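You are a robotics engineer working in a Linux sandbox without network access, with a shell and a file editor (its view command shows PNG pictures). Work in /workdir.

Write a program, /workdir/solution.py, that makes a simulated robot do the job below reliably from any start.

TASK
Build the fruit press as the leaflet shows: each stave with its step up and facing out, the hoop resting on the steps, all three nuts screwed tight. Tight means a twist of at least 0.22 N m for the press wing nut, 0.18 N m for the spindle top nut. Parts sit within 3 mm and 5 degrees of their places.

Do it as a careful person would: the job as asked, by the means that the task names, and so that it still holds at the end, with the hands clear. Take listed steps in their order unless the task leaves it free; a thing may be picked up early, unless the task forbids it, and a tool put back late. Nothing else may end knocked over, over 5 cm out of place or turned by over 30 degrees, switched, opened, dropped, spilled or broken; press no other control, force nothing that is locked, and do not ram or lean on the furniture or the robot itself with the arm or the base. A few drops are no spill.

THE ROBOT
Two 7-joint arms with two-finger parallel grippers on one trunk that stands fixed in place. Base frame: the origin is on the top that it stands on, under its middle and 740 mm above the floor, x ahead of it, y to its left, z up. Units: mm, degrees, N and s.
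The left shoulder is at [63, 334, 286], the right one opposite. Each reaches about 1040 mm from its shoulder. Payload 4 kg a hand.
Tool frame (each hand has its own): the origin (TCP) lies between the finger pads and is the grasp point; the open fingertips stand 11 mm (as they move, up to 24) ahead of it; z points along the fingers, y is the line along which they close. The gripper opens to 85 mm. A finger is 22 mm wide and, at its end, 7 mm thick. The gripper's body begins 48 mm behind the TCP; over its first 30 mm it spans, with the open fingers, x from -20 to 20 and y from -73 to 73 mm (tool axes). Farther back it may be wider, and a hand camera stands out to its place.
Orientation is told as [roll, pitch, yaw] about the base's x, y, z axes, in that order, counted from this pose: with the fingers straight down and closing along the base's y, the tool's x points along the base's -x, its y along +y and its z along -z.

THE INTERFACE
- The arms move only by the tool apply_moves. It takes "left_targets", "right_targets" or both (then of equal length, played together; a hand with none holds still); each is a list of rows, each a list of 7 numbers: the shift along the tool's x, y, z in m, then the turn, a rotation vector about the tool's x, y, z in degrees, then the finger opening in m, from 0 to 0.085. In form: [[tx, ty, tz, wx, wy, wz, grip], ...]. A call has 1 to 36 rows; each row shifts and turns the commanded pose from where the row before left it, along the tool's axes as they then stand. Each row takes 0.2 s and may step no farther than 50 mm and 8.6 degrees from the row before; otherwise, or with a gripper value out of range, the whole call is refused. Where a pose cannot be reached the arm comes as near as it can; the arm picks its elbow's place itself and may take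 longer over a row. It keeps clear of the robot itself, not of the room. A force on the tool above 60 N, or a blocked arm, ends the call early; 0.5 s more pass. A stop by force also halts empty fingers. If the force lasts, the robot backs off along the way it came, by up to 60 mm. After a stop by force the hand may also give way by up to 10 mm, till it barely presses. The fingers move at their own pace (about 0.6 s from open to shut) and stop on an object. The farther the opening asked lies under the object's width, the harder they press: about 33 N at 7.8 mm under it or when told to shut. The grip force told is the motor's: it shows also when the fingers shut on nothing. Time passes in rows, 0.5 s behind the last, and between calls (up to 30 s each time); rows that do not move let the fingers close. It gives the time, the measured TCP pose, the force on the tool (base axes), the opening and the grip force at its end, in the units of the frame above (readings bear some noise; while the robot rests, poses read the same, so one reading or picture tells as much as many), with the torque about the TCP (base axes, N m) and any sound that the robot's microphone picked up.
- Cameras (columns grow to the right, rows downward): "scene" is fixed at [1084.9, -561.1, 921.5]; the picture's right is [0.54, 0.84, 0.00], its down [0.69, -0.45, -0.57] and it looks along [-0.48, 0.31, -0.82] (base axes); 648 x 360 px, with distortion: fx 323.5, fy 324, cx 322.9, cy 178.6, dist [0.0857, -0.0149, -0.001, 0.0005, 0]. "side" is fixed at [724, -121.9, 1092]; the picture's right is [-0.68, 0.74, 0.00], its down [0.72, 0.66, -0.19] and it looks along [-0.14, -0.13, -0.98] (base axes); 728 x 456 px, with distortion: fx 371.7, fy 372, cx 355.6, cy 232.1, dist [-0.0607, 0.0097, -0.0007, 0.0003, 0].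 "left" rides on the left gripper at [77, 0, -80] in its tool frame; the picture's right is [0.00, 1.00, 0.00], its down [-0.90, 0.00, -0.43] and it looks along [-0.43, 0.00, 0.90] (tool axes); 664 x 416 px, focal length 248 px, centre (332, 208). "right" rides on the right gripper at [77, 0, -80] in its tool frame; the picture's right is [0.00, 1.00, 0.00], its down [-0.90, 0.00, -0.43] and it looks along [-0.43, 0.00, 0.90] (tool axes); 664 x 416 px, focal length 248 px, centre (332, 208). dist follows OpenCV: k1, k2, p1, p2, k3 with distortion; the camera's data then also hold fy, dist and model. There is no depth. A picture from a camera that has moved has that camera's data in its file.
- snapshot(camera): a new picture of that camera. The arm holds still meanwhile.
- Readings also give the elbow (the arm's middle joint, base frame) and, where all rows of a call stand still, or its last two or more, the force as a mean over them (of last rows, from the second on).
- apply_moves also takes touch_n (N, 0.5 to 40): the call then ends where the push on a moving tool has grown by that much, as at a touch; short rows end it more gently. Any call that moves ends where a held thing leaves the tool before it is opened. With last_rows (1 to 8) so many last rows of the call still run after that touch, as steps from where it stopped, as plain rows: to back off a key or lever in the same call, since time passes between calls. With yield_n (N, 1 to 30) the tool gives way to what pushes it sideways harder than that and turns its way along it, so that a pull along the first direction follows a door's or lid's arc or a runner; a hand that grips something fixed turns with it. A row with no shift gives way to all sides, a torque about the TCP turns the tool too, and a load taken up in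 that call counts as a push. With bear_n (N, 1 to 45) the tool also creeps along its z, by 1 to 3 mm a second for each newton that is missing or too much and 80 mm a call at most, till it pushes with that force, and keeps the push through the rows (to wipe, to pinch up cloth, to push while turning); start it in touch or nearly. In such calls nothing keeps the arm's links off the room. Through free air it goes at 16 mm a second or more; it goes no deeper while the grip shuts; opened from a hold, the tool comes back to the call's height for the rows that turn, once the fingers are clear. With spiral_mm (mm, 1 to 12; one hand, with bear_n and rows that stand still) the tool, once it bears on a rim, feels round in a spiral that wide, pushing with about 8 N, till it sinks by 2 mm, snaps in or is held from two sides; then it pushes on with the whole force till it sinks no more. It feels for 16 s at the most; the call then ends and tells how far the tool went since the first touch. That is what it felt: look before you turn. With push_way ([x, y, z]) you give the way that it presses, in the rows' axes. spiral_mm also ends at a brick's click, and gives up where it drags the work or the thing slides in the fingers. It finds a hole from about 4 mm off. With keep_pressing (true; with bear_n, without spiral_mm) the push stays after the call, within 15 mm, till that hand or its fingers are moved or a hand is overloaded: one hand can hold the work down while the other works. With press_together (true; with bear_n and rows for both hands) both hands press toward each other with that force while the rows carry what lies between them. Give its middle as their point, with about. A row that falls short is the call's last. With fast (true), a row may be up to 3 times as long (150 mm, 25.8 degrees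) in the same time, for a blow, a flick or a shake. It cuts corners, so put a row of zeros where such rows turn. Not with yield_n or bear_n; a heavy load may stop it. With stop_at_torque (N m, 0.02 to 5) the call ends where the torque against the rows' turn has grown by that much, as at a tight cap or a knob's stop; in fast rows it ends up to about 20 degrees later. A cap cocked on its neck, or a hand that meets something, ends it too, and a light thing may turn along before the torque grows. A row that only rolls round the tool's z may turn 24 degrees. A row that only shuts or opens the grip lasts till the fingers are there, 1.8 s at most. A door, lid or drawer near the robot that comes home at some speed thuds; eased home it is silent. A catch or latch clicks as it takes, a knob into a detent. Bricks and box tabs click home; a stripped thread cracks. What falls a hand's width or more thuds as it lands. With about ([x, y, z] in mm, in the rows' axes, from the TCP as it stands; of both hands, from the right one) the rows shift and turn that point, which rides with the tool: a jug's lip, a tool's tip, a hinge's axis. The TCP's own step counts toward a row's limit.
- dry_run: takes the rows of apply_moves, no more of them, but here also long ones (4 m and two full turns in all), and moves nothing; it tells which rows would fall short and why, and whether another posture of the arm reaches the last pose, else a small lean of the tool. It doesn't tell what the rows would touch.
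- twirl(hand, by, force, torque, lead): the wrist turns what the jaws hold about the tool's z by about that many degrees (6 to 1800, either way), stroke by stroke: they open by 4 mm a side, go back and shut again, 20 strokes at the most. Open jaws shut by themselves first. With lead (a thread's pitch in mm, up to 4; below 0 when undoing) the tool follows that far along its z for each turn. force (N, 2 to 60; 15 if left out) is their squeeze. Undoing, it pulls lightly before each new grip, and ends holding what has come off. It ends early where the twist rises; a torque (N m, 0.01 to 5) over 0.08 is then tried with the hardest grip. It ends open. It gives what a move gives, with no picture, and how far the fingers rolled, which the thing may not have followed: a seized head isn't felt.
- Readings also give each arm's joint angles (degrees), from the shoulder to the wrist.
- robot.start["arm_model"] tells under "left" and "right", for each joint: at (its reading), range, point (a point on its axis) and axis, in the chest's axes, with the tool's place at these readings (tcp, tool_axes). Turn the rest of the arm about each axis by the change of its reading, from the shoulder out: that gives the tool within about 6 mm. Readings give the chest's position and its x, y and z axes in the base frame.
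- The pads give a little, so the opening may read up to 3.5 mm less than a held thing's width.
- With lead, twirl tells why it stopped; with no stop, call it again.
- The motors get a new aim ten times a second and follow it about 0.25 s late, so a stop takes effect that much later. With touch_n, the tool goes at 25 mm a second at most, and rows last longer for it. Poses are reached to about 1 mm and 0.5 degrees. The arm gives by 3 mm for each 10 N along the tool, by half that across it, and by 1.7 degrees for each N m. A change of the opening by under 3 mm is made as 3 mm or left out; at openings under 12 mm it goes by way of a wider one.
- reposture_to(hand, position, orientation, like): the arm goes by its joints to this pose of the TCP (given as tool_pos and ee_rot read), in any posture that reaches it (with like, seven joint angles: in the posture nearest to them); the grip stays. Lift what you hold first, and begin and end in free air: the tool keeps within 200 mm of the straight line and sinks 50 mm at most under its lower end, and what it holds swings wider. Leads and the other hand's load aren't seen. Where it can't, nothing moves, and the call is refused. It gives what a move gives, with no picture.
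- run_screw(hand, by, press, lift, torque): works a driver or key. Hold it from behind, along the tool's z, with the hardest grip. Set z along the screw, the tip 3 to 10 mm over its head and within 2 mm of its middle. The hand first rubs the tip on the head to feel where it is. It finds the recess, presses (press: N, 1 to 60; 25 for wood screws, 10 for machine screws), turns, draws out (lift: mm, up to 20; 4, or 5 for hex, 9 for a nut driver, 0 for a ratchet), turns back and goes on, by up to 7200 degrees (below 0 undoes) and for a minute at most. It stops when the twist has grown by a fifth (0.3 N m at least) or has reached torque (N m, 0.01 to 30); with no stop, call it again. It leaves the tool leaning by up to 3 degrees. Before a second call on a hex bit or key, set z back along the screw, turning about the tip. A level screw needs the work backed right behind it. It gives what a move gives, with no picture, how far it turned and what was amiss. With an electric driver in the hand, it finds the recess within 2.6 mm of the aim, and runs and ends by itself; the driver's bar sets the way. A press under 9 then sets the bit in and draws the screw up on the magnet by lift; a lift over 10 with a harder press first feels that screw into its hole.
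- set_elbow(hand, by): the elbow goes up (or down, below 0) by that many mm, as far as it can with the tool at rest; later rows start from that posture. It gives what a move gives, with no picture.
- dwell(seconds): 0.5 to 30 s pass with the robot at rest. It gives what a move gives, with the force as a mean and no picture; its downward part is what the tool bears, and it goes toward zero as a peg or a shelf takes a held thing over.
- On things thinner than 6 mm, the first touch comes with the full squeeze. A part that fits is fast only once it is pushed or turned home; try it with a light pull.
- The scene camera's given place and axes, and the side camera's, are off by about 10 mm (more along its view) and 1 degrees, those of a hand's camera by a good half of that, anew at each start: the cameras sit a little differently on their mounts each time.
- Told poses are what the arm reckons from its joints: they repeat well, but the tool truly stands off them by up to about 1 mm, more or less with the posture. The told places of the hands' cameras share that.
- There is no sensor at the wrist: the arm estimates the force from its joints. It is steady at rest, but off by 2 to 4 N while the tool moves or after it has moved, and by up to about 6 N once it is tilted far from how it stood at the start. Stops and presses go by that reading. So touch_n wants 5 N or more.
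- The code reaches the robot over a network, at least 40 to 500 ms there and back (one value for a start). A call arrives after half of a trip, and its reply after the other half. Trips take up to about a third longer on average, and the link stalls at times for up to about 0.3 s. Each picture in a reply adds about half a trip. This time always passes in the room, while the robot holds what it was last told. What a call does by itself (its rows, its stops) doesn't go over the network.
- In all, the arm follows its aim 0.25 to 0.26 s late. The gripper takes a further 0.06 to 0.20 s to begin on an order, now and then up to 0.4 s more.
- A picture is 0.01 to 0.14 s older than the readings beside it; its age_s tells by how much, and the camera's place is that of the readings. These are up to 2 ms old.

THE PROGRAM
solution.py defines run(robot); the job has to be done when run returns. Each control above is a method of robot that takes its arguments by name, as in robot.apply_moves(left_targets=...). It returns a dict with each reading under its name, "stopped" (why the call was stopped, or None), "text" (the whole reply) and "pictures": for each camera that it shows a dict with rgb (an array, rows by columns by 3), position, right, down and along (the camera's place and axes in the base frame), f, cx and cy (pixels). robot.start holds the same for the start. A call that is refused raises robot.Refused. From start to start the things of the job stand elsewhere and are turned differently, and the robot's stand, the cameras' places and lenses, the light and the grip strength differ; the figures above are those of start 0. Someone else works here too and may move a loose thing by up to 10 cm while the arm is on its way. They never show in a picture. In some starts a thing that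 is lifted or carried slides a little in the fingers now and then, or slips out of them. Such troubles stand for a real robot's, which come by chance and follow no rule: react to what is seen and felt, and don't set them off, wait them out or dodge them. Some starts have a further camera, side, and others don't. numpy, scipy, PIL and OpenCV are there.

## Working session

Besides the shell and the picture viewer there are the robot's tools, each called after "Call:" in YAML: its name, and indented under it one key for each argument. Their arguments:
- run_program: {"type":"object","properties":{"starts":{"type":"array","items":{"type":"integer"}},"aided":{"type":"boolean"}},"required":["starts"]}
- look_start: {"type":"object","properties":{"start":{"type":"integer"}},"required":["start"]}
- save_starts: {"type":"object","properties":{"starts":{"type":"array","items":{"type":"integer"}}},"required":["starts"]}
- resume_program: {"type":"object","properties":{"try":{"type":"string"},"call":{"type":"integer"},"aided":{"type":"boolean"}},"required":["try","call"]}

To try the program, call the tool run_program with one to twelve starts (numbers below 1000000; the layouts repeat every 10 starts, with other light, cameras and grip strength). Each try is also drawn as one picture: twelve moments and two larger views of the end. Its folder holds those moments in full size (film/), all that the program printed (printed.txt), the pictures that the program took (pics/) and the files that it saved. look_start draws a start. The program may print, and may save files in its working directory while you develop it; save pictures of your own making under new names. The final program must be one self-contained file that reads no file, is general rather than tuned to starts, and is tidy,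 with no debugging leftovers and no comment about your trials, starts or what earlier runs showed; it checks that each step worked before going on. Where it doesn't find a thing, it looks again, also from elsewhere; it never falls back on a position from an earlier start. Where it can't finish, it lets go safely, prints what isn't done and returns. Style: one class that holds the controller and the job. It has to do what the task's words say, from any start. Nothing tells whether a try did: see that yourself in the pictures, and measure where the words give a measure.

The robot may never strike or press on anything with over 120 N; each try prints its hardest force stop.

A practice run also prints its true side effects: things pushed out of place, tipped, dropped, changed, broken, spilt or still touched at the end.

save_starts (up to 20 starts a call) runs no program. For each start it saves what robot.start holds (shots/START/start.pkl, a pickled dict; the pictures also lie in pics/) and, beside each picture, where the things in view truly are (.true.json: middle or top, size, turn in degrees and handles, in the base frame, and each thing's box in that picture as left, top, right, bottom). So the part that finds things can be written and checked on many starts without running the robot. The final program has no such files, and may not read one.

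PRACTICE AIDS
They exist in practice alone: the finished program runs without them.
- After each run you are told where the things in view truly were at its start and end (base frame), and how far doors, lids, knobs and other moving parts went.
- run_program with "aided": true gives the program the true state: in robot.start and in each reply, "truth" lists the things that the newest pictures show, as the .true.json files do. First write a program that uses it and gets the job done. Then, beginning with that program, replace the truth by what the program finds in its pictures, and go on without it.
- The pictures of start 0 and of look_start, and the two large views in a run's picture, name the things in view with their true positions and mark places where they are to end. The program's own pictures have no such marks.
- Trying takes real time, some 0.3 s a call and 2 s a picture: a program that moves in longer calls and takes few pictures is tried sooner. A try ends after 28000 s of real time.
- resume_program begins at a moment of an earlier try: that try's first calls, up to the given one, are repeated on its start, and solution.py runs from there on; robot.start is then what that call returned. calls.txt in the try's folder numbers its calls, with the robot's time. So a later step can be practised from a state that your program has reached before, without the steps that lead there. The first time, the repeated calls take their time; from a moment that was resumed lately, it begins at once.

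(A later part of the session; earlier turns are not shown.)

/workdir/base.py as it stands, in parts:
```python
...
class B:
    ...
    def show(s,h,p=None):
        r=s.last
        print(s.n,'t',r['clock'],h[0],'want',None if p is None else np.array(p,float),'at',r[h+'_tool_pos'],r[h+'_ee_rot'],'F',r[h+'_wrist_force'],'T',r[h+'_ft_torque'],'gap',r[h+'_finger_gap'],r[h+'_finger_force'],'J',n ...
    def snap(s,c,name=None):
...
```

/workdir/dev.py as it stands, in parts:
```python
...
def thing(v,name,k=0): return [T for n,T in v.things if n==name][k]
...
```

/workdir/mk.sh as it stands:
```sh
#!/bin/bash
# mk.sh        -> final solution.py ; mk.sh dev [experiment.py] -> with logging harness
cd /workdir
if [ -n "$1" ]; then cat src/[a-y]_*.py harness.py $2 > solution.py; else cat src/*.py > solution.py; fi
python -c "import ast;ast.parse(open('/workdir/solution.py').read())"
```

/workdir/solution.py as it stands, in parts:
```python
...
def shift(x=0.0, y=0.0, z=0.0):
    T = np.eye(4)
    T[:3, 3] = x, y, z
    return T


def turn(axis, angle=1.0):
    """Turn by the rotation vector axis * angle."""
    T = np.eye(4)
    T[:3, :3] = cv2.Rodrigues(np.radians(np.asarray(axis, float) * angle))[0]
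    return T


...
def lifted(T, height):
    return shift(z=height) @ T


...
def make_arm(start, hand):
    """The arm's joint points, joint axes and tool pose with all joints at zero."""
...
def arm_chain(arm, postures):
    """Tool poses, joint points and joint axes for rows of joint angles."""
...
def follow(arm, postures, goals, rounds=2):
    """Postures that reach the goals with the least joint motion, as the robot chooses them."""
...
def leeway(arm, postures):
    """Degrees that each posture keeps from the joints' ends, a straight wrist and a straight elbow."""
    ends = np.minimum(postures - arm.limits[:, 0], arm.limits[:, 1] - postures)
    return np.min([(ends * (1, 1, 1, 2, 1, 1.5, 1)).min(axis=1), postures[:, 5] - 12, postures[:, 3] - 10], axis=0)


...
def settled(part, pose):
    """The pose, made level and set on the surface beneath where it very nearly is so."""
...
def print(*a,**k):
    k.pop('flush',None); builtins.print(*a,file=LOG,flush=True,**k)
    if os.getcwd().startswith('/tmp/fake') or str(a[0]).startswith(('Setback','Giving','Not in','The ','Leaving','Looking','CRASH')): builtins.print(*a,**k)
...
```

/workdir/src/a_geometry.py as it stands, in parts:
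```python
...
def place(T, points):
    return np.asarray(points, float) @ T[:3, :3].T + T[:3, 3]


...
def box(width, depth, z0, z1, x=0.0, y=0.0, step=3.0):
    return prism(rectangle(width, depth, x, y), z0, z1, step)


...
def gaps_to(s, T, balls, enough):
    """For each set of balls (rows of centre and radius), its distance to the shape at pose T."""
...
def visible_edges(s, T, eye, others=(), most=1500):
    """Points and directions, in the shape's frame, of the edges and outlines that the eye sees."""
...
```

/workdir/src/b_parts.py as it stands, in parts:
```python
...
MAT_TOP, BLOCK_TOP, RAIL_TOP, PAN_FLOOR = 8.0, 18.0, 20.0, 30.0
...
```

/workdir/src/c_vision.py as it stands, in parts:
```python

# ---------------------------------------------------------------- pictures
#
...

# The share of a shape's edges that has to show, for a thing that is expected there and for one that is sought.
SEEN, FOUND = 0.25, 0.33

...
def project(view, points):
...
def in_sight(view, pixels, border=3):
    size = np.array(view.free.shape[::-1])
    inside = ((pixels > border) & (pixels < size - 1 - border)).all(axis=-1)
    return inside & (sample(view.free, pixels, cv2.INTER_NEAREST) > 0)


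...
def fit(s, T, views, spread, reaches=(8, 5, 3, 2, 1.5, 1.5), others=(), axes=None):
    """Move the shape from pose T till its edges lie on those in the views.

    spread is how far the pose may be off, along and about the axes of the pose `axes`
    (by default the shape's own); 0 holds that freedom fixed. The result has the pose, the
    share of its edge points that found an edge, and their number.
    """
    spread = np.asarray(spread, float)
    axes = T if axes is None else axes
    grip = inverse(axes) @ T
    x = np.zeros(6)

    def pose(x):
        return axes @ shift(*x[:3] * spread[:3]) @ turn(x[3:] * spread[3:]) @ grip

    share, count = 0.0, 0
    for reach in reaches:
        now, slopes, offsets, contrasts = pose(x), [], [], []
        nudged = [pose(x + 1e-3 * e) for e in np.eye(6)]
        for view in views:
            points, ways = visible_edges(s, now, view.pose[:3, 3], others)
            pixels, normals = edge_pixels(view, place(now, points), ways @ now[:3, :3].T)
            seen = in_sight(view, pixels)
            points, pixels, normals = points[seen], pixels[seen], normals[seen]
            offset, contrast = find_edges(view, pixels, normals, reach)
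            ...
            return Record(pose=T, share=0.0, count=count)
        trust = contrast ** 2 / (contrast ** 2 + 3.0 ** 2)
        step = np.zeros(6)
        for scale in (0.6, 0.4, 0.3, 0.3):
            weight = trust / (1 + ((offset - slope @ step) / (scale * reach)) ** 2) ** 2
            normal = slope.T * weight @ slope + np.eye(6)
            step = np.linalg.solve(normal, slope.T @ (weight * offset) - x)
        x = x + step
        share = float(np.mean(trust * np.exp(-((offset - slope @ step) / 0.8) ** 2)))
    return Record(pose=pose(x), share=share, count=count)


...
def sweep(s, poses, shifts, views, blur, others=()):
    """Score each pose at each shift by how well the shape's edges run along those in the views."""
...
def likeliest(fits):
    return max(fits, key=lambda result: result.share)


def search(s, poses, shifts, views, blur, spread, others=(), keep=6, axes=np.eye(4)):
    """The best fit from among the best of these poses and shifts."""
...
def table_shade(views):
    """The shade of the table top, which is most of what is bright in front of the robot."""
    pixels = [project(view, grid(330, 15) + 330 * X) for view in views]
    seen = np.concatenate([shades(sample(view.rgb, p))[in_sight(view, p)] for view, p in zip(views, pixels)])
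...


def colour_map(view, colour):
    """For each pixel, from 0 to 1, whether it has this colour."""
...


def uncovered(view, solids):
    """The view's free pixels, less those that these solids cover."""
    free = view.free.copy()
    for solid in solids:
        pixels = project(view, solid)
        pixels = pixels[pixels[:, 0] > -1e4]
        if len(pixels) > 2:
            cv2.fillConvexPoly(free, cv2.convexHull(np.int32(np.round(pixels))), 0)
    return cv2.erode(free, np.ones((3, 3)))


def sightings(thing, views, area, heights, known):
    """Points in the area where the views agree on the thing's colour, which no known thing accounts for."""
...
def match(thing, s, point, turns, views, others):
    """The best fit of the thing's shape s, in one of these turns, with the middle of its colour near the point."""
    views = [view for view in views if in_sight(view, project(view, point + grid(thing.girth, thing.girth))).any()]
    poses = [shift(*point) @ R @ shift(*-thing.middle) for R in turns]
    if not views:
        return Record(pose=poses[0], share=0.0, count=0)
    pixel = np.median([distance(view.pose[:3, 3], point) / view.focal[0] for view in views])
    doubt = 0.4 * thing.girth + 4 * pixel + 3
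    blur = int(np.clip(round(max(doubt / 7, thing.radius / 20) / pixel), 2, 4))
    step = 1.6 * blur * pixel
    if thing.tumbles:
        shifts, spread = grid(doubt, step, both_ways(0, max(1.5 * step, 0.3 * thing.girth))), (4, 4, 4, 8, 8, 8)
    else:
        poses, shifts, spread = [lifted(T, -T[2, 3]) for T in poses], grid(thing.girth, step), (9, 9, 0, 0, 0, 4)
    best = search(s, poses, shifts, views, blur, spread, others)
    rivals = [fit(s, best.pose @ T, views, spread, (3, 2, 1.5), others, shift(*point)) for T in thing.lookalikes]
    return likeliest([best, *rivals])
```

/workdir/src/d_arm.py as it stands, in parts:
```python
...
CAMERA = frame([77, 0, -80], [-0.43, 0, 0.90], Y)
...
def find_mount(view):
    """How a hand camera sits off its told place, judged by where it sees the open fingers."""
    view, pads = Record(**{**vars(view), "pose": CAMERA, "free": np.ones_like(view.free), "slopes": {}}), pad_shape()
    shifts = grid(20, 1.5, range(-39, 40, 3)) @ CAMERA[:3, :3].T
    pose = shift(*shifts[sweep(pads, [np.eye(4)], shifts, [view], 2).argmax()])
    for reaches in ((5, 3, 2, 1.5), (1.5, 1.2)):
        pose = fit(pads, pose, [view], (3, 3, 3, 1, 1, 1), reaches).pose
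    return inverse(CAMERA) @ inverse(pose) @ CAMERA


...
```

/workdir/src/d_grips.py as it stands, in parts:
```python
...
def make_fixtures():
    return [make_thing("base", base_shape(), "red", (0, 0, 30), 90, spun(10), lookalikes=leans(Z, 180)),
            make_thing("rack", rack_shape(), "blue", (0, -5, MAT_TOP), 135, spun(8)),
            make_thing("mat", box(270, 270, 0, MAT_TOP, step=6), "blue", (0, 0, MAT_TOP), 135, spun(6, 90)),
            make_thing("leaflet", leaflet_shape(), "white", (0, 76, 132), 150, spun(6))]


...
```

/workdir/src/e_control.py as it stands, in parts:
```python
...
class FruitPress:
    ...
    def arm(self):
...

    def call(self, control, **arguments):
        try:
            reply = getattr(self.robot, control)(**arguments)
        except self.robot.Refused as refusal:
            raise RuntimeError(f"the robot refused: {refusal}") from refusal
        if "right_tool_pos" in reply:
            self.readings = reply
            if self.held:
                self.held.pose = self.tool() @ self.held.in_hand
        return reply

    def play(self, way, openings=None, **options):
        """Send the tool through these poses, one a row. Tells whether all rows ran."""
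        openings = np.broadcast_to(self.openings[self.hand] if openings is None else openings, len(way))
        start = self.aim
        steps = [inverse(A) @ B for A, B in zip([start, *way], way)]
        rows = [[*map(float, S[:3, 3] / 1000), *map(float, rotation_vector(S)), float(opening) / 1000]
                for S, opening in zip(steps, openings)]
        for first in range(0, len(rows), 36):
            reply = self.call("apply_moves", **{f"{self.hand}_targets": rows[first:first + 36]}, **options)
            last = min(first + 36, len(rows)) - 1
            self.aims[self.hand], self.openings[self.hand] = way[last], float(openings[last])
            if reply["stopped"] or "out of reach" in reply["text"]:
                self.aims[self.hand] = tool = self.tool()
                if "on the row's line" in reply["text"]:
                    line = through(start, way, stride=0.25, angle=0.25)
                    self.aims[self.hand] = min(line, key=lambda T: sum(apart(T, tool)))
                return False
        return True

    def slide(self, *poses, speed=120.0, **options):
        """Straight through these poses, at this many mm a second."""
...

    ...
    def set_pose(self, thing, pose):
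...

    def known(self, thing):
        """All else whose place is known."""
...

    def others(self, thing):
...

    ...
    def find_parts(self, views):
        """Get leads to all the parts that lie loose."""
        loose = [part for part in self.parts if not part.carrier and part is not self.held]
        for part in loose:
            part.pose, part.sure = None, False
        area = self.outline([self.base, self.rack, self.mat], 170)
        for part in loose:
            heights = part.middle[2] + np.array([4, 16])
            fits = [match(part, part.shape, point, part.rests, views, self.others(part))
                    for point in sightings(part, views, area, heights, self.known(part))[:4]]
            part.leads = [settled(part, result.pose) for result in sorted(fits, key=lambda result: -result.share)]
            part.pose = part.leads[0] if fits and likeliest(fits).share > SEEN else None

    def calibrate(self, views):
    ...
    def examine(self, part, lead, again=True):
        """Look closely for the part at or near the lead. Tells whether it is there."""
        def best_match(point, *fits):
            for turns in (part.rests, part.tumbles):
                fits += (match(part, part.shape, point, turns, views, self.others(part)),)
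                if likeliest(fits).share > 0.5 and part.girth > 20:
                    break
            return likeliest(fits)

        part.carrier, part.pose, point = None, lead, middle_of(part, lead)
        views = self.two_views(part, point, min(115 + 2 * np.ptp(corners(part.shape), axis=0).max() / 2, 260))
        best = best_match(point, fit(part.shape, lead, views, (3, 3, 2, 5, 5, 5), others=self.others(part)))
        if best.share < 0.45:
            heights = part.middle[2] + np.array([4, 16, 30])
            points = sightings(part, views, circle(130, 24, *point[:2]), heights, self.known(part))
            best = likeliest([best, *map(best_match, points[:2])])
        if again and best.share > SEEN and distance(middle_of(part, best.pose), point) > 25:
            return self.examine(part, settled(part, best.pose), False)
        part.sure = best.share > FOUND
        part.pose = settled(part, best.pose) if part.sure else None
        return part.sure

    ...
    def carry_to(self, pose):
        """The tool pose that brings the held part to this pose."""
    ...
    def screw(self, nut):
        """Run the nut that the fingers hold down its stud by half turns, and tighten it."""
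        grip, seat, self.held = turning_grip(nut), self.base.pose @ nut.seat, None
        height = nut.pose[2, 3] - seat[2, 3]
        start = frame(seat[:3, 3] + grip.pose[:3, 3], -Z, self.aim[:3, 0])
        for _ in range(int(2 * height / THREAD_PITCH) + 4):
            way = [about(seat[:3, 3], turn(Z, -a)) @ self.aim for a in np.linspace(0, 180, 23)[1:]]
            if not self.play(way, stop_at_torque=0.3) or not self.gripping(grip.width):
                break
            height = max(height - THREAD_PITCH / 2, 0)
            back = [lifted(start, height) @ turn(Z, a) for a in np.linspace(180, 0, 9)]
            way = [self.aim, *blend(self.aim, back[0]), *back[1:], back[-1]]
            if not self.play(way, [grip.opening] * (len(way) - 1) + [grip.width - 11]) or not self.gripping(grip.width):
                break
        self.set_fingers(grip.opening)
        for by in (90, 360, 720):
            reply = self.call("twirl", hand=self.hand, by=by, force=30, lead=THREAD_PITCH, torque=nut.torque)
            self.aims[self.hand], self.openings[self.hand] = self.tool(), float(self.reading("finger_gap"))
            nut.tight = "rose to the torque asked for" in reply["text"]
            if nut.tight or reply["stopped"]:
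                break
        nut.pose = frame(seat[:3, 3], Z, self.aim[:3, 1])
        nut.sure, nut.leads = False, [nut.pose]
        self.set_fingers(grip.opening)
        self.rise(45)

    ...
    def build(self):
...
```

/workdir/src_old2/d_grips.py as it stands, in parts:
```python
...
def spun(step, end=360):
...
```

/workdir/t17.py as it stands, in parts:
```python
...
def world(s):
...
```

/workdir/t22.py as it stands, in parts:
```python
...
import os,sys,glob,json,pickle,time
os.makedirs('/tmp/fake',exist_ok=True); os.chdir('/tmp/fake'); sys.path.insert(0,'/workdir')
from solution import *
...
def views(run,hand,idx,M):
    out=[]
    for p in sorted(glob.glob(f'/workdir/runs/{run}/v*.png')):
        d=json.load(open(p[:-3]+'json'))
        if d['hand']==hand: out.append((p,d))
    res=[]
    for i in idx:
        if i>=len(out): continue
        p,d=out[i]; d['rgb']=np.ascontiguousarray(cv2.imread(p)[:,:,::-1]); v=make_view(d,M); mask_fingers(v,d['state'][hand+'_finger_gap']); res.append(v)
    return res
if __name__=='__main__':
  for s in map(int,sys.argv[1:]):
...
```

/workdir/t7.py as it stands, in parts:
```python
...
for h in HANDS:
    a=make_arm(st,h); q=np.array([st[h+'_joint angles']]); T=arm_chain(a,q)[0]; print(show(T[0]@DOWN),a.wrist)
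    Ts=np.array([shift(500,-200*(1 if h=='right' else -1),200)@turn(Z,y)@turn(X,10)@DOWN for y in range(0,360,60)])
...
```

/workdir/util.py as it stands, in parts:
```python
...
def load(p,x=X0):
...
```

View /workdir/v/a.png

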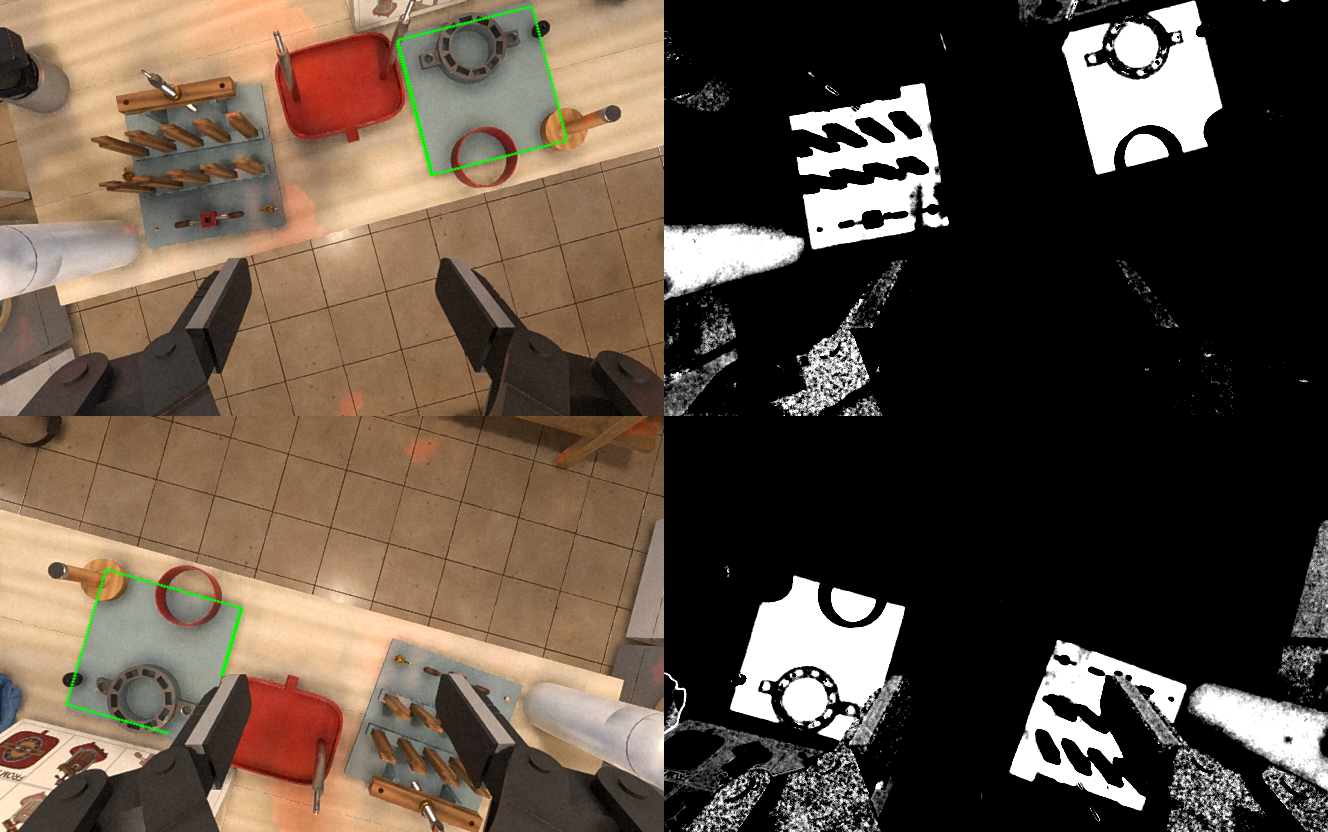

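```bash
cd /workdir && python - <<'E'
p='/workdir/src/d_grips.py'; s=open(p).read()
s=s.replace('box(270, 270, 0, MAT_TOP, step=6), "blue", (0, 0, MAT_TOP), 135, spun(6, 90))','box(270, 280, 0, MAT_TOP, step=6), "blue", (0, 0, MAT_TOP), 135, spun(5, 180))')
open(p,'w').write(s)
p='/workdir/src/c_vision.py'; s=open(p).read()
s=s.replace('''        share = float(np.mean(trust * np.exp(-((offset - slope @ step) / 0.8) ** 2)))
    return Record(pose=pose(x), share=share, count=count)
''','''        hits = np.sum(trust * np.exp(-((offset - slope @ step) / 0.8) ** 2))
    unhidden = sum(in_sight(view, project(view, place(now, visible_edges(s, now, view.pose[:3, 3])[0]))).sum()
                   for view in views if others)
    return Record(pose=pose(x), share=float(hits / max(count, 0.45 * unhidden, 40)), count=count)
''').replace('''    share, count = 0.0, 0
    for reach''','''    for reach''')
s=s.replace('''    share of its edge points that found an edge, and their number.''','''    share of its edge points that found an edge (less for a shape that others mostly hide), and their number.''')
s=s.replace('''    return likeliest([best, *rivals])
''','''    best = likeliest([best, *rivals])
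    if thing.tumbles:
        core = np.array([[(*place(best.pose, solid.mean(axis=0)), 0) for solid in s.solids]])
        depth = -min([core[0, :, 2].min(), *(gaps_to(other, T, core, 1)[0] for other, T in others)])
        best.share *= np.clip(1 - depth / 12, 0.4, 1)
    return best
''')
open(p,'w').write(s)
E
export OMP_NUM_THREADS=1; ./mk.sh dev; (python t22.py 20 21 22 23 24 > /tmp/a.txt 2>&1 &  python t22.py 25 26 27 28 29 > /tmp/b.txt 2>&1; wait); python sum22.py mat ring 'wing nut' 'top nut' | paste - - - - - | sed 's/  */ /g'
```

```text
20 45 s	 mat 0.57 [842, -235, 0] [0, 0, 3] | [0.37]	 ring 0.68 [828, -162, 8] [0, 0, 3] | [0.08, 0.06]	 wing nut 0.63 [475, -356, 8] [90, -1, -138] | 0.39 [175, -382, 4] [14, 14, 154] | []	 top nut 0.55 [974, -356, 5] [0, -22, 0] | [0.34, 0.21, 0.18]
21 59 s	 mat 0.6 [843, -230, 0] [0, 0, -2] | [0.33]	 ring 0.72 [836, -156, 8] [0, 0, -2] | [0.18, 0.07]	 wing nut 0.64 [205, -236, 16] [89, 3, -168] | 0.63 [350, -392, 7] [91, 17, -150] | []	 top nut 0.64 [972, -358, 7] [0, 4, 0] | [0.32, 0.3, 0.3]
22 40 s	 mat 0.52 [846, -224, 0] [0, 0, -2] | []	 ring 0.42 [841, -149, 6] [0, 0, -2] | [0.08, 0.06]	 wing nut 0.56 [404, -334, 16] [92, 1, -106] | 0.55 [144, -274, 14] [88, -2, -50] | []	 top nut 0.28 [216, -242, 33] [90, 0, -114] | [0.24, 0.23, 0.18]
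23 51 s	 mat 0.33 [825, -277, 0] [0, 0, -2] | []	 ring 0.55 [818, -146, 6] [0, -1, 0] | [0.09, 0.08, 0.07]	 wing nut 0.51 [367, -343, 6] [0, 2, -7] | 0.28 [119, -213, 4] [90, 0, 39] | []	 top nut 0.43 [953, -147, 10] [2, 6, 0] | [0.26, 0.23, 0.22]
24 40 s	 mat 0.64 [848, -223, 0] [0, 0, 2] | []	 ring 0.63 [835, -150, 7] [0, 0, 2] | [0.12]	 wing nut 0.6 [377, -126, 16] [91, 18, 90] | 0.55 [414, -300, 7] [86, 8, 9] | []	 top nut 0.47 [972, -150, 6] [1, 0, 0] | [0.27, 0.25, 0.25]
25 51 s	 mat 0.7 [836, -230, 0] [0, 0, 0] | []	 ring 0.77 [826, -156, 8] [0, 0, 0] | [0.16, 0.09, 0.08]	 wing nut 0.62 [137, -339, 16] [94, -18, 77] | 0.27 [149, -260, 33] [87, 6, 43] | []	 top nut 0.33 [196, -190, 28] [103, 0, 179] | [0.28, 0.27, 0.23]
26 46 s	 mat 0.5 [621, 288, 0] [0, 0, 41] | []	 ring 0.7 [564, 337, 8] [0, 0, 41] | [0.08]	 wing nut 0.69 [266, -54, 15] [86, -3, -139] | 0.64 [198, 88, 8] [91, -18, -44] | []	 top nut 0.56 [664, 304, 6] [1, 1, 0] | [0.31, 0.25, 0.23]
27 47 s	 mat 0.61 [837, -248, 0] [0, 0, 179] | []	 ring 0.67 [852, -171, 7] [0, 0, 169] | [0.09, 0.08, 0.06]	 wing nut 0.69 [298, -362, 6] [87, 18, -55] | 0.67 [129, -254, 7] [88, 3, -77] | []	 top nut 0.58 [854, -346, 7] [-2, -2, 0] | [0.33, 0.27, 0.15]
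28 39 s	 mat 0.6 [836, -228, 0] [0, 0, 0] | []	 ring 0.67 [876, -154, 7] [0, 0, 170] | [0.11, 0.06]	 wing nut 0.67 [460, -359, 7] [89, 2, -105] | 0.63 [392, -142, 15] [87, -2, 23] | []	 top nut 0.62 [878, -362, 6] [0, -20, 0] | [0.25, 0.21, 0.16]
29 49 s	 mat 0.62 [613, 286, 0] [0, 0, 45] | []	 ring 0.63 [554, 331, 8] [0, 0, 45] | [0.07, 0.07]	 wing nut 0.64 [212, -186, 16] [93, -1, 62] | 0.49 [354, -117, 7] [-1, 0, 45] | []	 top nut 0.3 [219, -157, 21] [96, 0, -137] | [0.18, 0.13, 0.12]
```

```bash
cd /workdir && python - <<'E'
p='/workdir/src/c_vision.py'; s=open(p).read()
s=s.replace('''def uncovered(view''','''def altered(view, **changes):
    return Record(**{**vars(view), "slopes": {}, **changes})


def favouring(view, colour):
    """The view, with the edges that touch this colour counting most in a sweep."""
    near = cv2.dilate(cv2.blur(colour_map(view, colour), (3, 3)), np.ones((7, 7)))
    return altered(view, free=view.free * (0.25 + 0.75 * near))


def uncovered(view''')
s=s.replace("best = search(s, poses, shifts, views, blur, spread, others)","best = search(s, poses, shifts, [favouring(view, thing.colour) for view in views], blur, spread, others)")
open(p,'w').write(s)
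p='/workdir/src/d_arm.py'; s=open(p).read()
s=s.replace('''Record(**{**vars(view), "pose": CAMERA, "free": np.ones_like(view.free), "slopes": {}})''','altered(view, pose=CAMERA, free=np.ones_like(view.free))')
open(p,'w').write(s)
E
export OMP_NUM_THREADS=1; ./mk.sh dev; (python t22.py 22 23 > /tmp/a.txt 2>&1 &  python t22.py 25 29 > /tmp/b.txt 2>&1; wait); python sum22.py; grep -hE "START|match top" /tmp/a.txt /tmp/b.txt | cut -c1-110
```

```text
22 38 s
    base 0.44 [565, -189, 0] [0, 0, -5] | []
    rack 0.38 [262, -204, 0] [0, 0, 2] | [0.12]
    mat 0.52 [846, -224, 0] [0, 0, -2] | []
    leaflet 0.54 [827, -49, 0] [0, 0, 0] | [0.16]
    ring 0.42 [841, -149, 6] [0, 0, -2] | [0.08, 0.04]
    hoop 0.45 [774, -296, 5] [1, 0, 0] | [0.06]
    plunger 0.52 [978, -346, 4] [0, -1, 0] | []
    wing nut 0.56 [404, -334, 16] [92, 1, -106] | 0.55 [144, -274, 14] [88, -2, -50] | []
    bar 0.57 [259, -348, 5] [4, 0, 36] | []
    top nut 0.28 [216, -242, 33] [90, 0, -114] | [0.23, 0.18, 0.13]
23 55 s
    base 0.51 [556, -159, 0] [0, 0, 0] | []
    rack 0.47 [267, -223, 0] [0, 0, -5] | [0.17]
    mat 0.5 [827, -220, 0] [0, 0, 0] | []
    leaflet 0.55 [839, -49, 0] [0, 0, 2] | [0.19, 0.16]
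    ring 0.55 [818, -146, 6] [0, -1, 0] | [0.13, 0.1, 0.06]
    hoop 0.52 [785, -355, 6] [0, 0, 0] | [0.1]
    plunger 0.54 [951, -343, 6] [0, -1, 0] | []
    wing nut 0.52 [367, -343, 6] [-1, 2, -7] | 0.42 [129, -213, 5] [-1, 4, 60] | []
    bar 0.62 [257, -333, 16] [-2, 0, 175] | []
    top nut 0.39 [959, -146, 4] [4, -18, 0] | [0.23, 0.22, 0.21]
25 56 s
    base 0.55 [551, -169, 0] [0, 0, 0] | []
    rack 0.54 [271, -222, 0] [0, 0, -1] | [0.15]
    mat 0.7 [836, -230, 0] [0, 0, 0] | []
    leaflet 0.47 [807, -54, 0] [0, 0, -4] | [0.2, 0.19]
    ring 0.77 [826, -156, 8] [0, 0, 0] | [0.17, 0.08, 0.08]
    hoop 0.63 [685, -353, 4] [2, -4, 0] | [0.16]
    plunger 0.76 [828, -276, 7] [0, 0, 0] | []
    wing nut 0.62 [137, -339, 16] [94, -18, 77] | 0.41 [128, -254, 8] [10, 3, 128] | []
    bar 0.69 [322, -396, 13] [92, 0, 158] | []
    top nut 0.31 [381, -230, 16] [83, -1, -54] | [0.28, 0.27, 0.25]
29 55 s
    base 0.54 [367, 130, 0] [0, 0, 44] | []
    rack 0.55 [200, -118, 0] [0, 0, 46] | [0.16]
    mat 0.62 [613, 286, 0] [0, 0, 45] | []
    leaflet 0.64 [468, 403, 0] [0, 0, 43] | [0.16]
    ring 0.63 [554, 331, 8] [0, 0, 45] | [0.1, 0.07]
    hoop 0.54 [617, 183, 7] [0, 0, 0] | [0.1, 0.07]
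    plunger 0.42 [751, 369, -6] [1, -3, 0] | []
    wing nut 0.65 [212, -186, 16] [93, -1, 61] | 0.49 [354, -117, 7] [-1, 1, 45] | []
    bar 0.67 [297, -216, 6] [2, 0, 56] | [0.12]
    top nut 0.29 [204, -140, 25] [90, 0, 161] | [0.17, 0.15, 0.1]
START 22
      match top nut near [198, -151, 14] 19t 0.23 n501 [197.7, -157.1, 17.7] rpy [91.5, -0.2, 137.2] 0.9s
      match top nut near [208, -77, 14] 19t 0.18 n290 [201.8, -94.7, 24.8] rpy [92.7, -0.3, -144.1] 0.8s
      match top nut near [305, -77, 14] 19t 0.13 n318 [320.7, -65.4, 2.2] rpy [78.0, 0.4, -16.4] 0.8s
      match top nut near [212, -225, 26] 19t 0.28 n406 [216.3, -241.5, 33.4] rpy [89.9, 0.2, -114.4] 0.8s
START 23
      match top nut near [947, -148, 26] 19t 0.39 n286 [958.9, -145.9, 4.0] rpy [3.6, -17.6, -0.4] 0.6s
      match top nut near [205, -162, 14] 19t 0.21 n637 [206.0, -168.1, 20.1] rpy [-84.6, 0.5, -54.0] 1.1s
      match top nut near [309, -171, 14] 19t 0.22 n510 [314.2, -177.7, 17.1] rpy [95.0, 0.5, 122.2] 1.0s
      match top nut near [309, -244, 14] 19t 0.23 n497 [310.7, -249.7, 18.1] rpy [78.0, 0.1, 142.8] 1.0s
START 25
      match top nut near [312, -168, 14] 19t 0.28 n665 [314.6, -166.8, 25.1] rpy [98.1, 0.4, 112.4] 1.2s
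      match top nut near [208, -164, 14] 19t 0.27 n469 [200.5, -189.3, 26.0] rpy [89.7, 0.0, -163.1] 1.0s
      match top nut near [317, -241, 14] 19t 0.25 n543 [327.9, -229.7, 17.0] rpy [80.7, -0.5, -45.7] 0.9s
      match top nut near [367, -241, 14] 19t 0.31 n488 [381.1, -230.1, 15.6] rpy [82.7, -0.6, -53.6] 1.3s
START 29
      match top nut near [207, -136, 14] 19t 0.29 n514 [203.9, -139.8, 24.8] rpy [90.3, -0.0, 161.0] 1.1s
      match top nut near [285, -61, 14] 19t 0.15 n437 [286.1, -65.0, 23.1] rpy [90.2, 0.1, 47.5] 1.2s
      match top nut near [114, -122, 14] 19t 0.10 n95 [127.9, -123.9, 16.6] rpy [94.4, -0.1, 25.5] 0.9s
      match top nut near [154, -87, 14] 19t 0.17 n303 [145.7, -80.1, 1.3] rpy [0.3, -1.2, 0.0] 1.3s
```

```bash
cd /workdir && cat > t23.py <<'E'
from t22 import *
M=pickle.load(open('/workdir/mounts_pads.pkl','rb'))
P={20:(970,-357),21:(972,-358),22:(985,-215),23:(959,-146),24:(972,-150),25:(935,-375),26:(664,304),27:(854,-346),28:(878,-362),29:(700,430)}
ims=[]
for s in (22,25,29,23):
    vs=views(f'019_start{s}','right',(0,1,2,3,4,6),M[s,'right']); t=table_shade(vs)
    for v in vs: v.table=t
    row=[]
    for v in vs:
        p=project(v,np.array([*P[s],12.]))
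        if in_sight(v,p[None])[0] and len(row)<6:
            c=lambda im:cv2.resize(cv2.getRectSubPix(im,(70,70),tuple(map(float,p))),None,fx=3,fy=3,interpolation=cv2.INTER_NEAREST)
            row+=[c(np.ascontiguousarray(v.rgb[:,:,::-1])),c(cv2.cvtColor(np.uint8(colour_map(v,'black')*255),8))]
    ims.append(np.hstack(row+[np.zeros((210,210,3),'u1')]*(6-len(row))))
cv2.imwrite('/workdir/v/a.png',np.vstack(ims))
E
export OMP_NUM_THREADS=1; python t23.py
```

```text
(no output)
```

View /workdir/v/a.png

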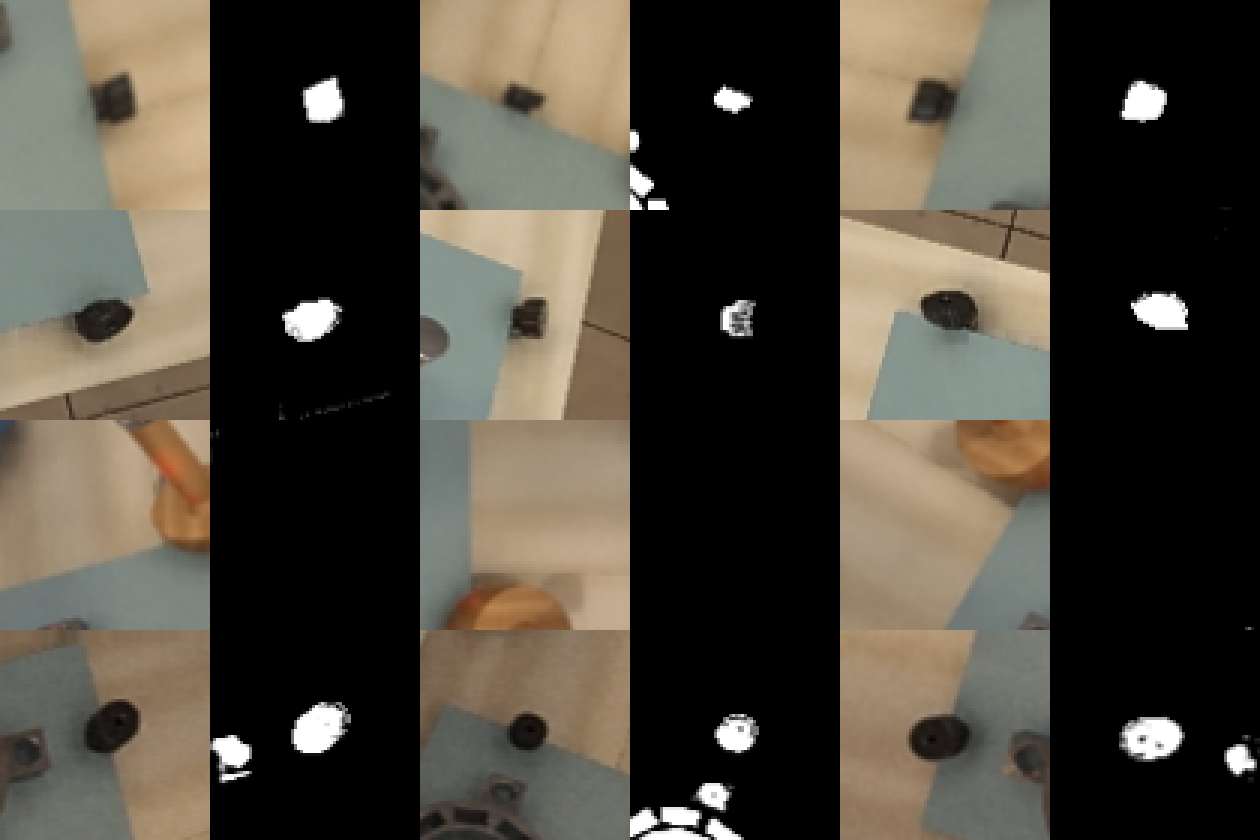

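```bash
cd /workdir && python - <<'E'
p='/workdir/src/e_control.py'; s=open(p).read()
s=s.replace('''            heights = part.middle[2] + np.array([4, 16])
            fits = [match(part, part.shape, point, part.rests, views, self.others(part))
                    for point in sightings(part, views, area, heights, self.known(part))[:4]]
            part.leads = [settled(part, result.pose) for result in sorted(fits, key=lambda result: -result.share)]
            part.pose = part.leads[0] if fits and likeliest(fits).share > SEEN else None
''','''            fits = []
            for point in sightings(part, views, area, part.middle[2] + np.array([2, 14]), self.known(part))[:12]:
                fits.append(match(part, part.shape, point, part.rests, views, self.others(part)))
                if fits[-1].share > CLEAR:
                    break
            fits.sort(key=lambda result: -result.share)
            part.leads = [settled(part, result.pose) for result in fits[:3]]
            part.pose = part.leads[0] if fits and fits[0].share > FOUND else None
''')
s=s.replace("likeliest(fits).share > 0.5 and part.girth > 20","likeliest(fits).share > CLEAR and part.girth > 20").replace("if best.share < 0.45:","if best.share < CLEAR:")
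open(p,'w').write(s)
p='/workdir/src/c_vision.py'; s=open(p).read()
s=s.replace('''# The share of a shape's edges that has to show, for a thing that is expected there and for one that is sought.
SEEN, FOUND = 0.25, 0.33''','''# The share of a shape's edges that has to show: of a thing that is expected there, of one that is sought,
# and to end the search.
SEEN, FOUND, CLEAR = 0.25, 0.33, 0.45''')
open(p,'w').write(s)
E
export OMP_NUM_THREADS=1; ./mk.sh dev; (python t22.py 22 23 > /tmp/a.txt 2>&1 &  python t22.py 25 29 > /tmp/b.txt 2>&1; wait); python sum22.py 'top nut' 'wing nut'
cat > fake.py <<'E'
"""kinematics-only stand-in for the robot with perfect sight, to catch mistakes before a try"""
import sys, pickle, os, re, numpy as np
os.makedirs('/tmp/fake',exist_ok=True); os.chdir('/tmp/fake')
sys.path.insert(0,'/workdir'); import solution as S
from solution import *
class Fake:
    Refused=ValueError; width=20
    def __init__(s,n):
        s.start=pickle.load(open(f'/workdir/shots/{n}/start.pkl','rb')); s.r=dict(s.start)
        s.arm={h:S.make_arm(s.start,h) for h in S.HANDS}; s.q={h:np.array(s.start[h+'_joint angles']) for h in S.HANDS}
        s.T={h:S.arm_chain(s.arm[h],s.q[h][None])[0][0] for h in S.HANDS}; s.t=0
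    def reply(s,text=''):
        r=dict(s.r); r['text']=text; r['clock']=round(s.t,1); r['stopped']=None
        for h in S.HANDS:
            T=S.arm_chain(s.arm[h],s.q[h][None])[0][0]; r[h+'_tool_pos']=T[:3,3].tolist(); r[h+'_joint angles']=s.q[h].tolist()
            r[h+'_ee_rot']=Rotation.from_matrix((T@S.DOWN)[:3,:3]).as_euler('xyz',degrees=True).tolist()
        return r
    def apply_moves(s,**k):
        for h in S.HANDS:
            rows=k.get(h+'_targets',[]); assert len(rows)<=36
            for r in rows:
                assert np.linalg.norm(r[:3])<=.05 and (np.linalg.norm(r[3:6])<=8.6 or (abs(r[5])<=24 and np.abs(r[:5]).max()<1e-6)) and 0<=r[6]<=.085,r
                s.T[h]=s.T[h]@S.shift(*np.array(r[:3])*1000)@S.turn(r[3:6]); s.q[h]=S.follow(s.arm[h],s.q[h][None],s.T[h][None],3)[0]; on=r[6]*1000<s.width-3
                s.r[h+'_finger_gap']=s.width if on else r[6]*1000; s.r[h+'_finger_force']=33 if on else 0; s.t+=.2
                if S.leeway(s.arm[h],s.q[h][None])[0]<0: print('   !! leeway',s.q[h])
        s.t+=.7; return s.reply()
    def twirl(s,**k): return s.reply('rose to the torque asked for')
    def reposture_to(s,hand,position,orientation,like):
        s.T[hand]=S.shift(*position)@S.turn(S.Z,orientation[2])@S.turn(S.Y,orientation[1])@S.turn(S.X,orientation[0])@S.DOWN; s.q[hand]=S.follow(s.arm[hand],np.array([like]),s.T[hand][None],6)[0]; return s.reply()
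    def snapshot(s,camera):
        P=dict(s.start['pictures'][camera])
        C=s.T[camera]@S.CAMERA; P.update(position=C[:3,3],right=C[:3,0],down=C[:3,1],along=C[:3,2],rgb=P['rgb']*0)
        return {'pictures':{camera:P},'text':'','stopped':None}
class Seer(Dev):
    def calibrate(s,views): s.place_all(s.fixtures)
    def find_fixtures(s,views): pass
    def find_parts(s,views):
        if s.ring.pose is None: s.place_all([p for p in s.parts if not p.carrier])
    def place_all(s,things):
        for t in things:
            s.set_pose(t,s.world[t.name].pop(0)); t.leads=[t.pose]
    def grasp(s,at,grip): s.robot.width=grip.width; return super().grasp(at,grip)
    def set_fingers(s,o):
        r=super().set_fingers(o); return r
    def let_go(s,*a): super().let_go(*a); s.robot.width=0
    def land(s,goal): s.slide(s.carry_to(lifted(goal,7))); return True
    def screw(s,nut): super().screw(nut); s.robot.width=0
def fit(s,T,*a,**k): return Record(pose=T,share=.6,count=100)
def match(thing,s,point,*a): return Record(pose=thing.pose,share=.1,count=100)
def search(s,poses,*a): return Record(pose=poses[0],share=.1,count=100)
S.fit,S.match,S.search=fit,match,search
def parse(text):
    w={}
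    for m in re.finditer(r'\n   ([a-z ]+) \[(.*?)\] rpy \[(.*?)\]',text):
        T=shift(*eval(m.group(2))); T[:3,:3]=Rotation.from_euler('xyz',eval(m.group(3)),degrees=True).as_matrix(); w.setdefault(m.group(1),[]).append(T)
    return w
if __name__=='__main__':
    n=int(sys.argv[1]); d=Seer(Fake(n)); d.world=parse(open(f'/workdir/worlds/{n}.txt').read()); d.build()
E
mkdir -p worlds; cat > /tmp/w.py <<'E'
t=open('/tmp/a.txt').read()+open('/tmp/b.txt').read()
for blk in t.split('START ')[1:]: open(f'/workdir/worlds/{int(blk[:2])%10}.txt','w').write(blk[blk.index('WORLD'):])
E
python /tmp/w.py; time python fake.py 2 > /tmp/f2.txt 2>&1; grep -vE "^#|off seat|EXAM" /tmp/f2.txt | cut -c1-220 | tail -70
```

```text
22 48 s
    wing nut 0.56 [404, -334, 15] [91, 1, -106] | 0.54 [145, -275, 15] [87, -1, -52] | []
    top nut 0.36 [992, -215, 15] [-177, 0, 0] | [0.29, 0.28, 0.26, 0.26, 0.26, 0.25, 0.25, 0.23, 0.18, 0.17, 0.14]
23 56 s
    wing nut 0.51 [368, -343, 7] [-1, -5, -4] | 0.42 [128, -213, 5] [2, 5, 61] | []
    top nut 0.38 [953, -147, 10] [0, -1, 0] | [0.34, 0.3, 0.27, 0.25, 0.22, 0.21, 0.2, 0.19, 0.19, 0.15, 0.11]
25 54 s
    wing nut 0.62 [138, -340, 16] [94, -17, 79] | 0.39 [138, -247, 11] [-9, 9, 145] | []
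    top nut 0.52 [934, -377, -2] [8, -15, -1] | [0.36, 0.3, 0.28, 0.23, 0.23, 0.22, 0.21, 0.19]
29 55 s
    wing nut 0.64 [212, -186, 16] [93, -1, 61] | 0.49 [354, -117, 7] [-1, 1, 46] | []
    top nut 0.51 [742, 192, 10] [87, 0, 35] | [0.34, 0.32, 0.3, 0.29, 0.26, 0.25, 0.25, 0.19, 0.17, 0.14, 0.13]
==== ring: call 21, t41.5, real 4 s, cpu 3 s, 304 MB
PLAN ring right final True score -3.2 w22 grip [-17.3, 49.0, 32.2] rpy [0.0, -18.0, -153.0] tilt 18->18 to [565.2, -189.5, 30.0] rpy [0.0, 0.0, -5.2] 3.0s
LOWERED ring True calls 2 [-0.4, 0.3, -2.2] [0.1, 0.1, -0.0]
==== stave: call 41, t70.4, real 18 s, cpu 17 s, 304 MB
PLAN stave right final True score 2.6 w12 grip [1.0, 0.0, 82.3] rpy [0.0, -24.0, 180.0] tilt 24->24 to [614.0, -178.4, 30.0] rpy [0.0, 0.0, 102.8] 1.0s
LOWERED stave True calls 2 [-0.4, 0.3, -2.2] [0.1, 0.1, -0.0]
==== stave: call 60, t92.2, real 23 s, cpu 22 s, 304 MB
PLAN stave right final True score 2.8 w12 grip [0.3, 0.0, 82.5] rpy [0.0, 8.0, 0.0] tilt 8->8 to [569.7, -139.7, 30.0] rpy [0.0, 0.0, 174.8] 1.5s
LOWERED stave True calls 2 [-0.0, -0.0, -2.0] [0.0, -0.0, 0.0]
==== stave: call 78, t112.0, real 27 s, cpu 25 s, 304 MB
PLAN stave left final True score -0.9 w12 grip [-0.3, 0.0, 82.5] rpy [0.0, 8.0, 180.0] tilt 8->8 to [519.2, -169.8, 30.0] rpy [0.0, 0.0, -113.2] 1.1s
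Setback with the stave: found no clear way for the hand.
PLAN stave left final True score 3.1 w12 grip [-0.3, 0.0, 82.5] rpy [0.0, 8.0, 180.0] tilt 8->8 to [519.2, -169.8, 30.0] rpy [0.0, 0.0, -113.2] 1.1s
Setback with the stave: found no clear way for the hand.
Leaving out a picture: found no clear way for the hand.
Setback with the stave: it is nowhere to be seen.
Leaving out a picture: found no clear way for the hand.
Setback with the stave: it is nowhere to be seen.
Setback with the stave: it is nowhere to be seen.
Leaving out a picture: found no clear way for the hand.
Setback with the stave: it is nowhere to be seen.
Setback with the stave: it is nowhere to be seen.
Leaving out a picture: found no clear way for the hand.
Setback with the stave: it is nowhere to be seen.
Setback with the stave: it is nowhere to be seen.
Leaving out a picture: found no clear way for the hand.
Setback with the stave: it is nowhere to be seen.
Setback with the stave: it is nowhere to be seen.
Leaving out a picture: found no clear way for the hand.
Setback with the stave: it is nowhere to be seen.
Giving up: the stave would not go in.
Not in place: stave, stave, stave, stave, stave, stave, stave, stave, hoop, plunger, beam, wing nut, wing nut, bar, top nut.
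real	1m33.024s
user	1m29.126s
sys	0m0.525s
```

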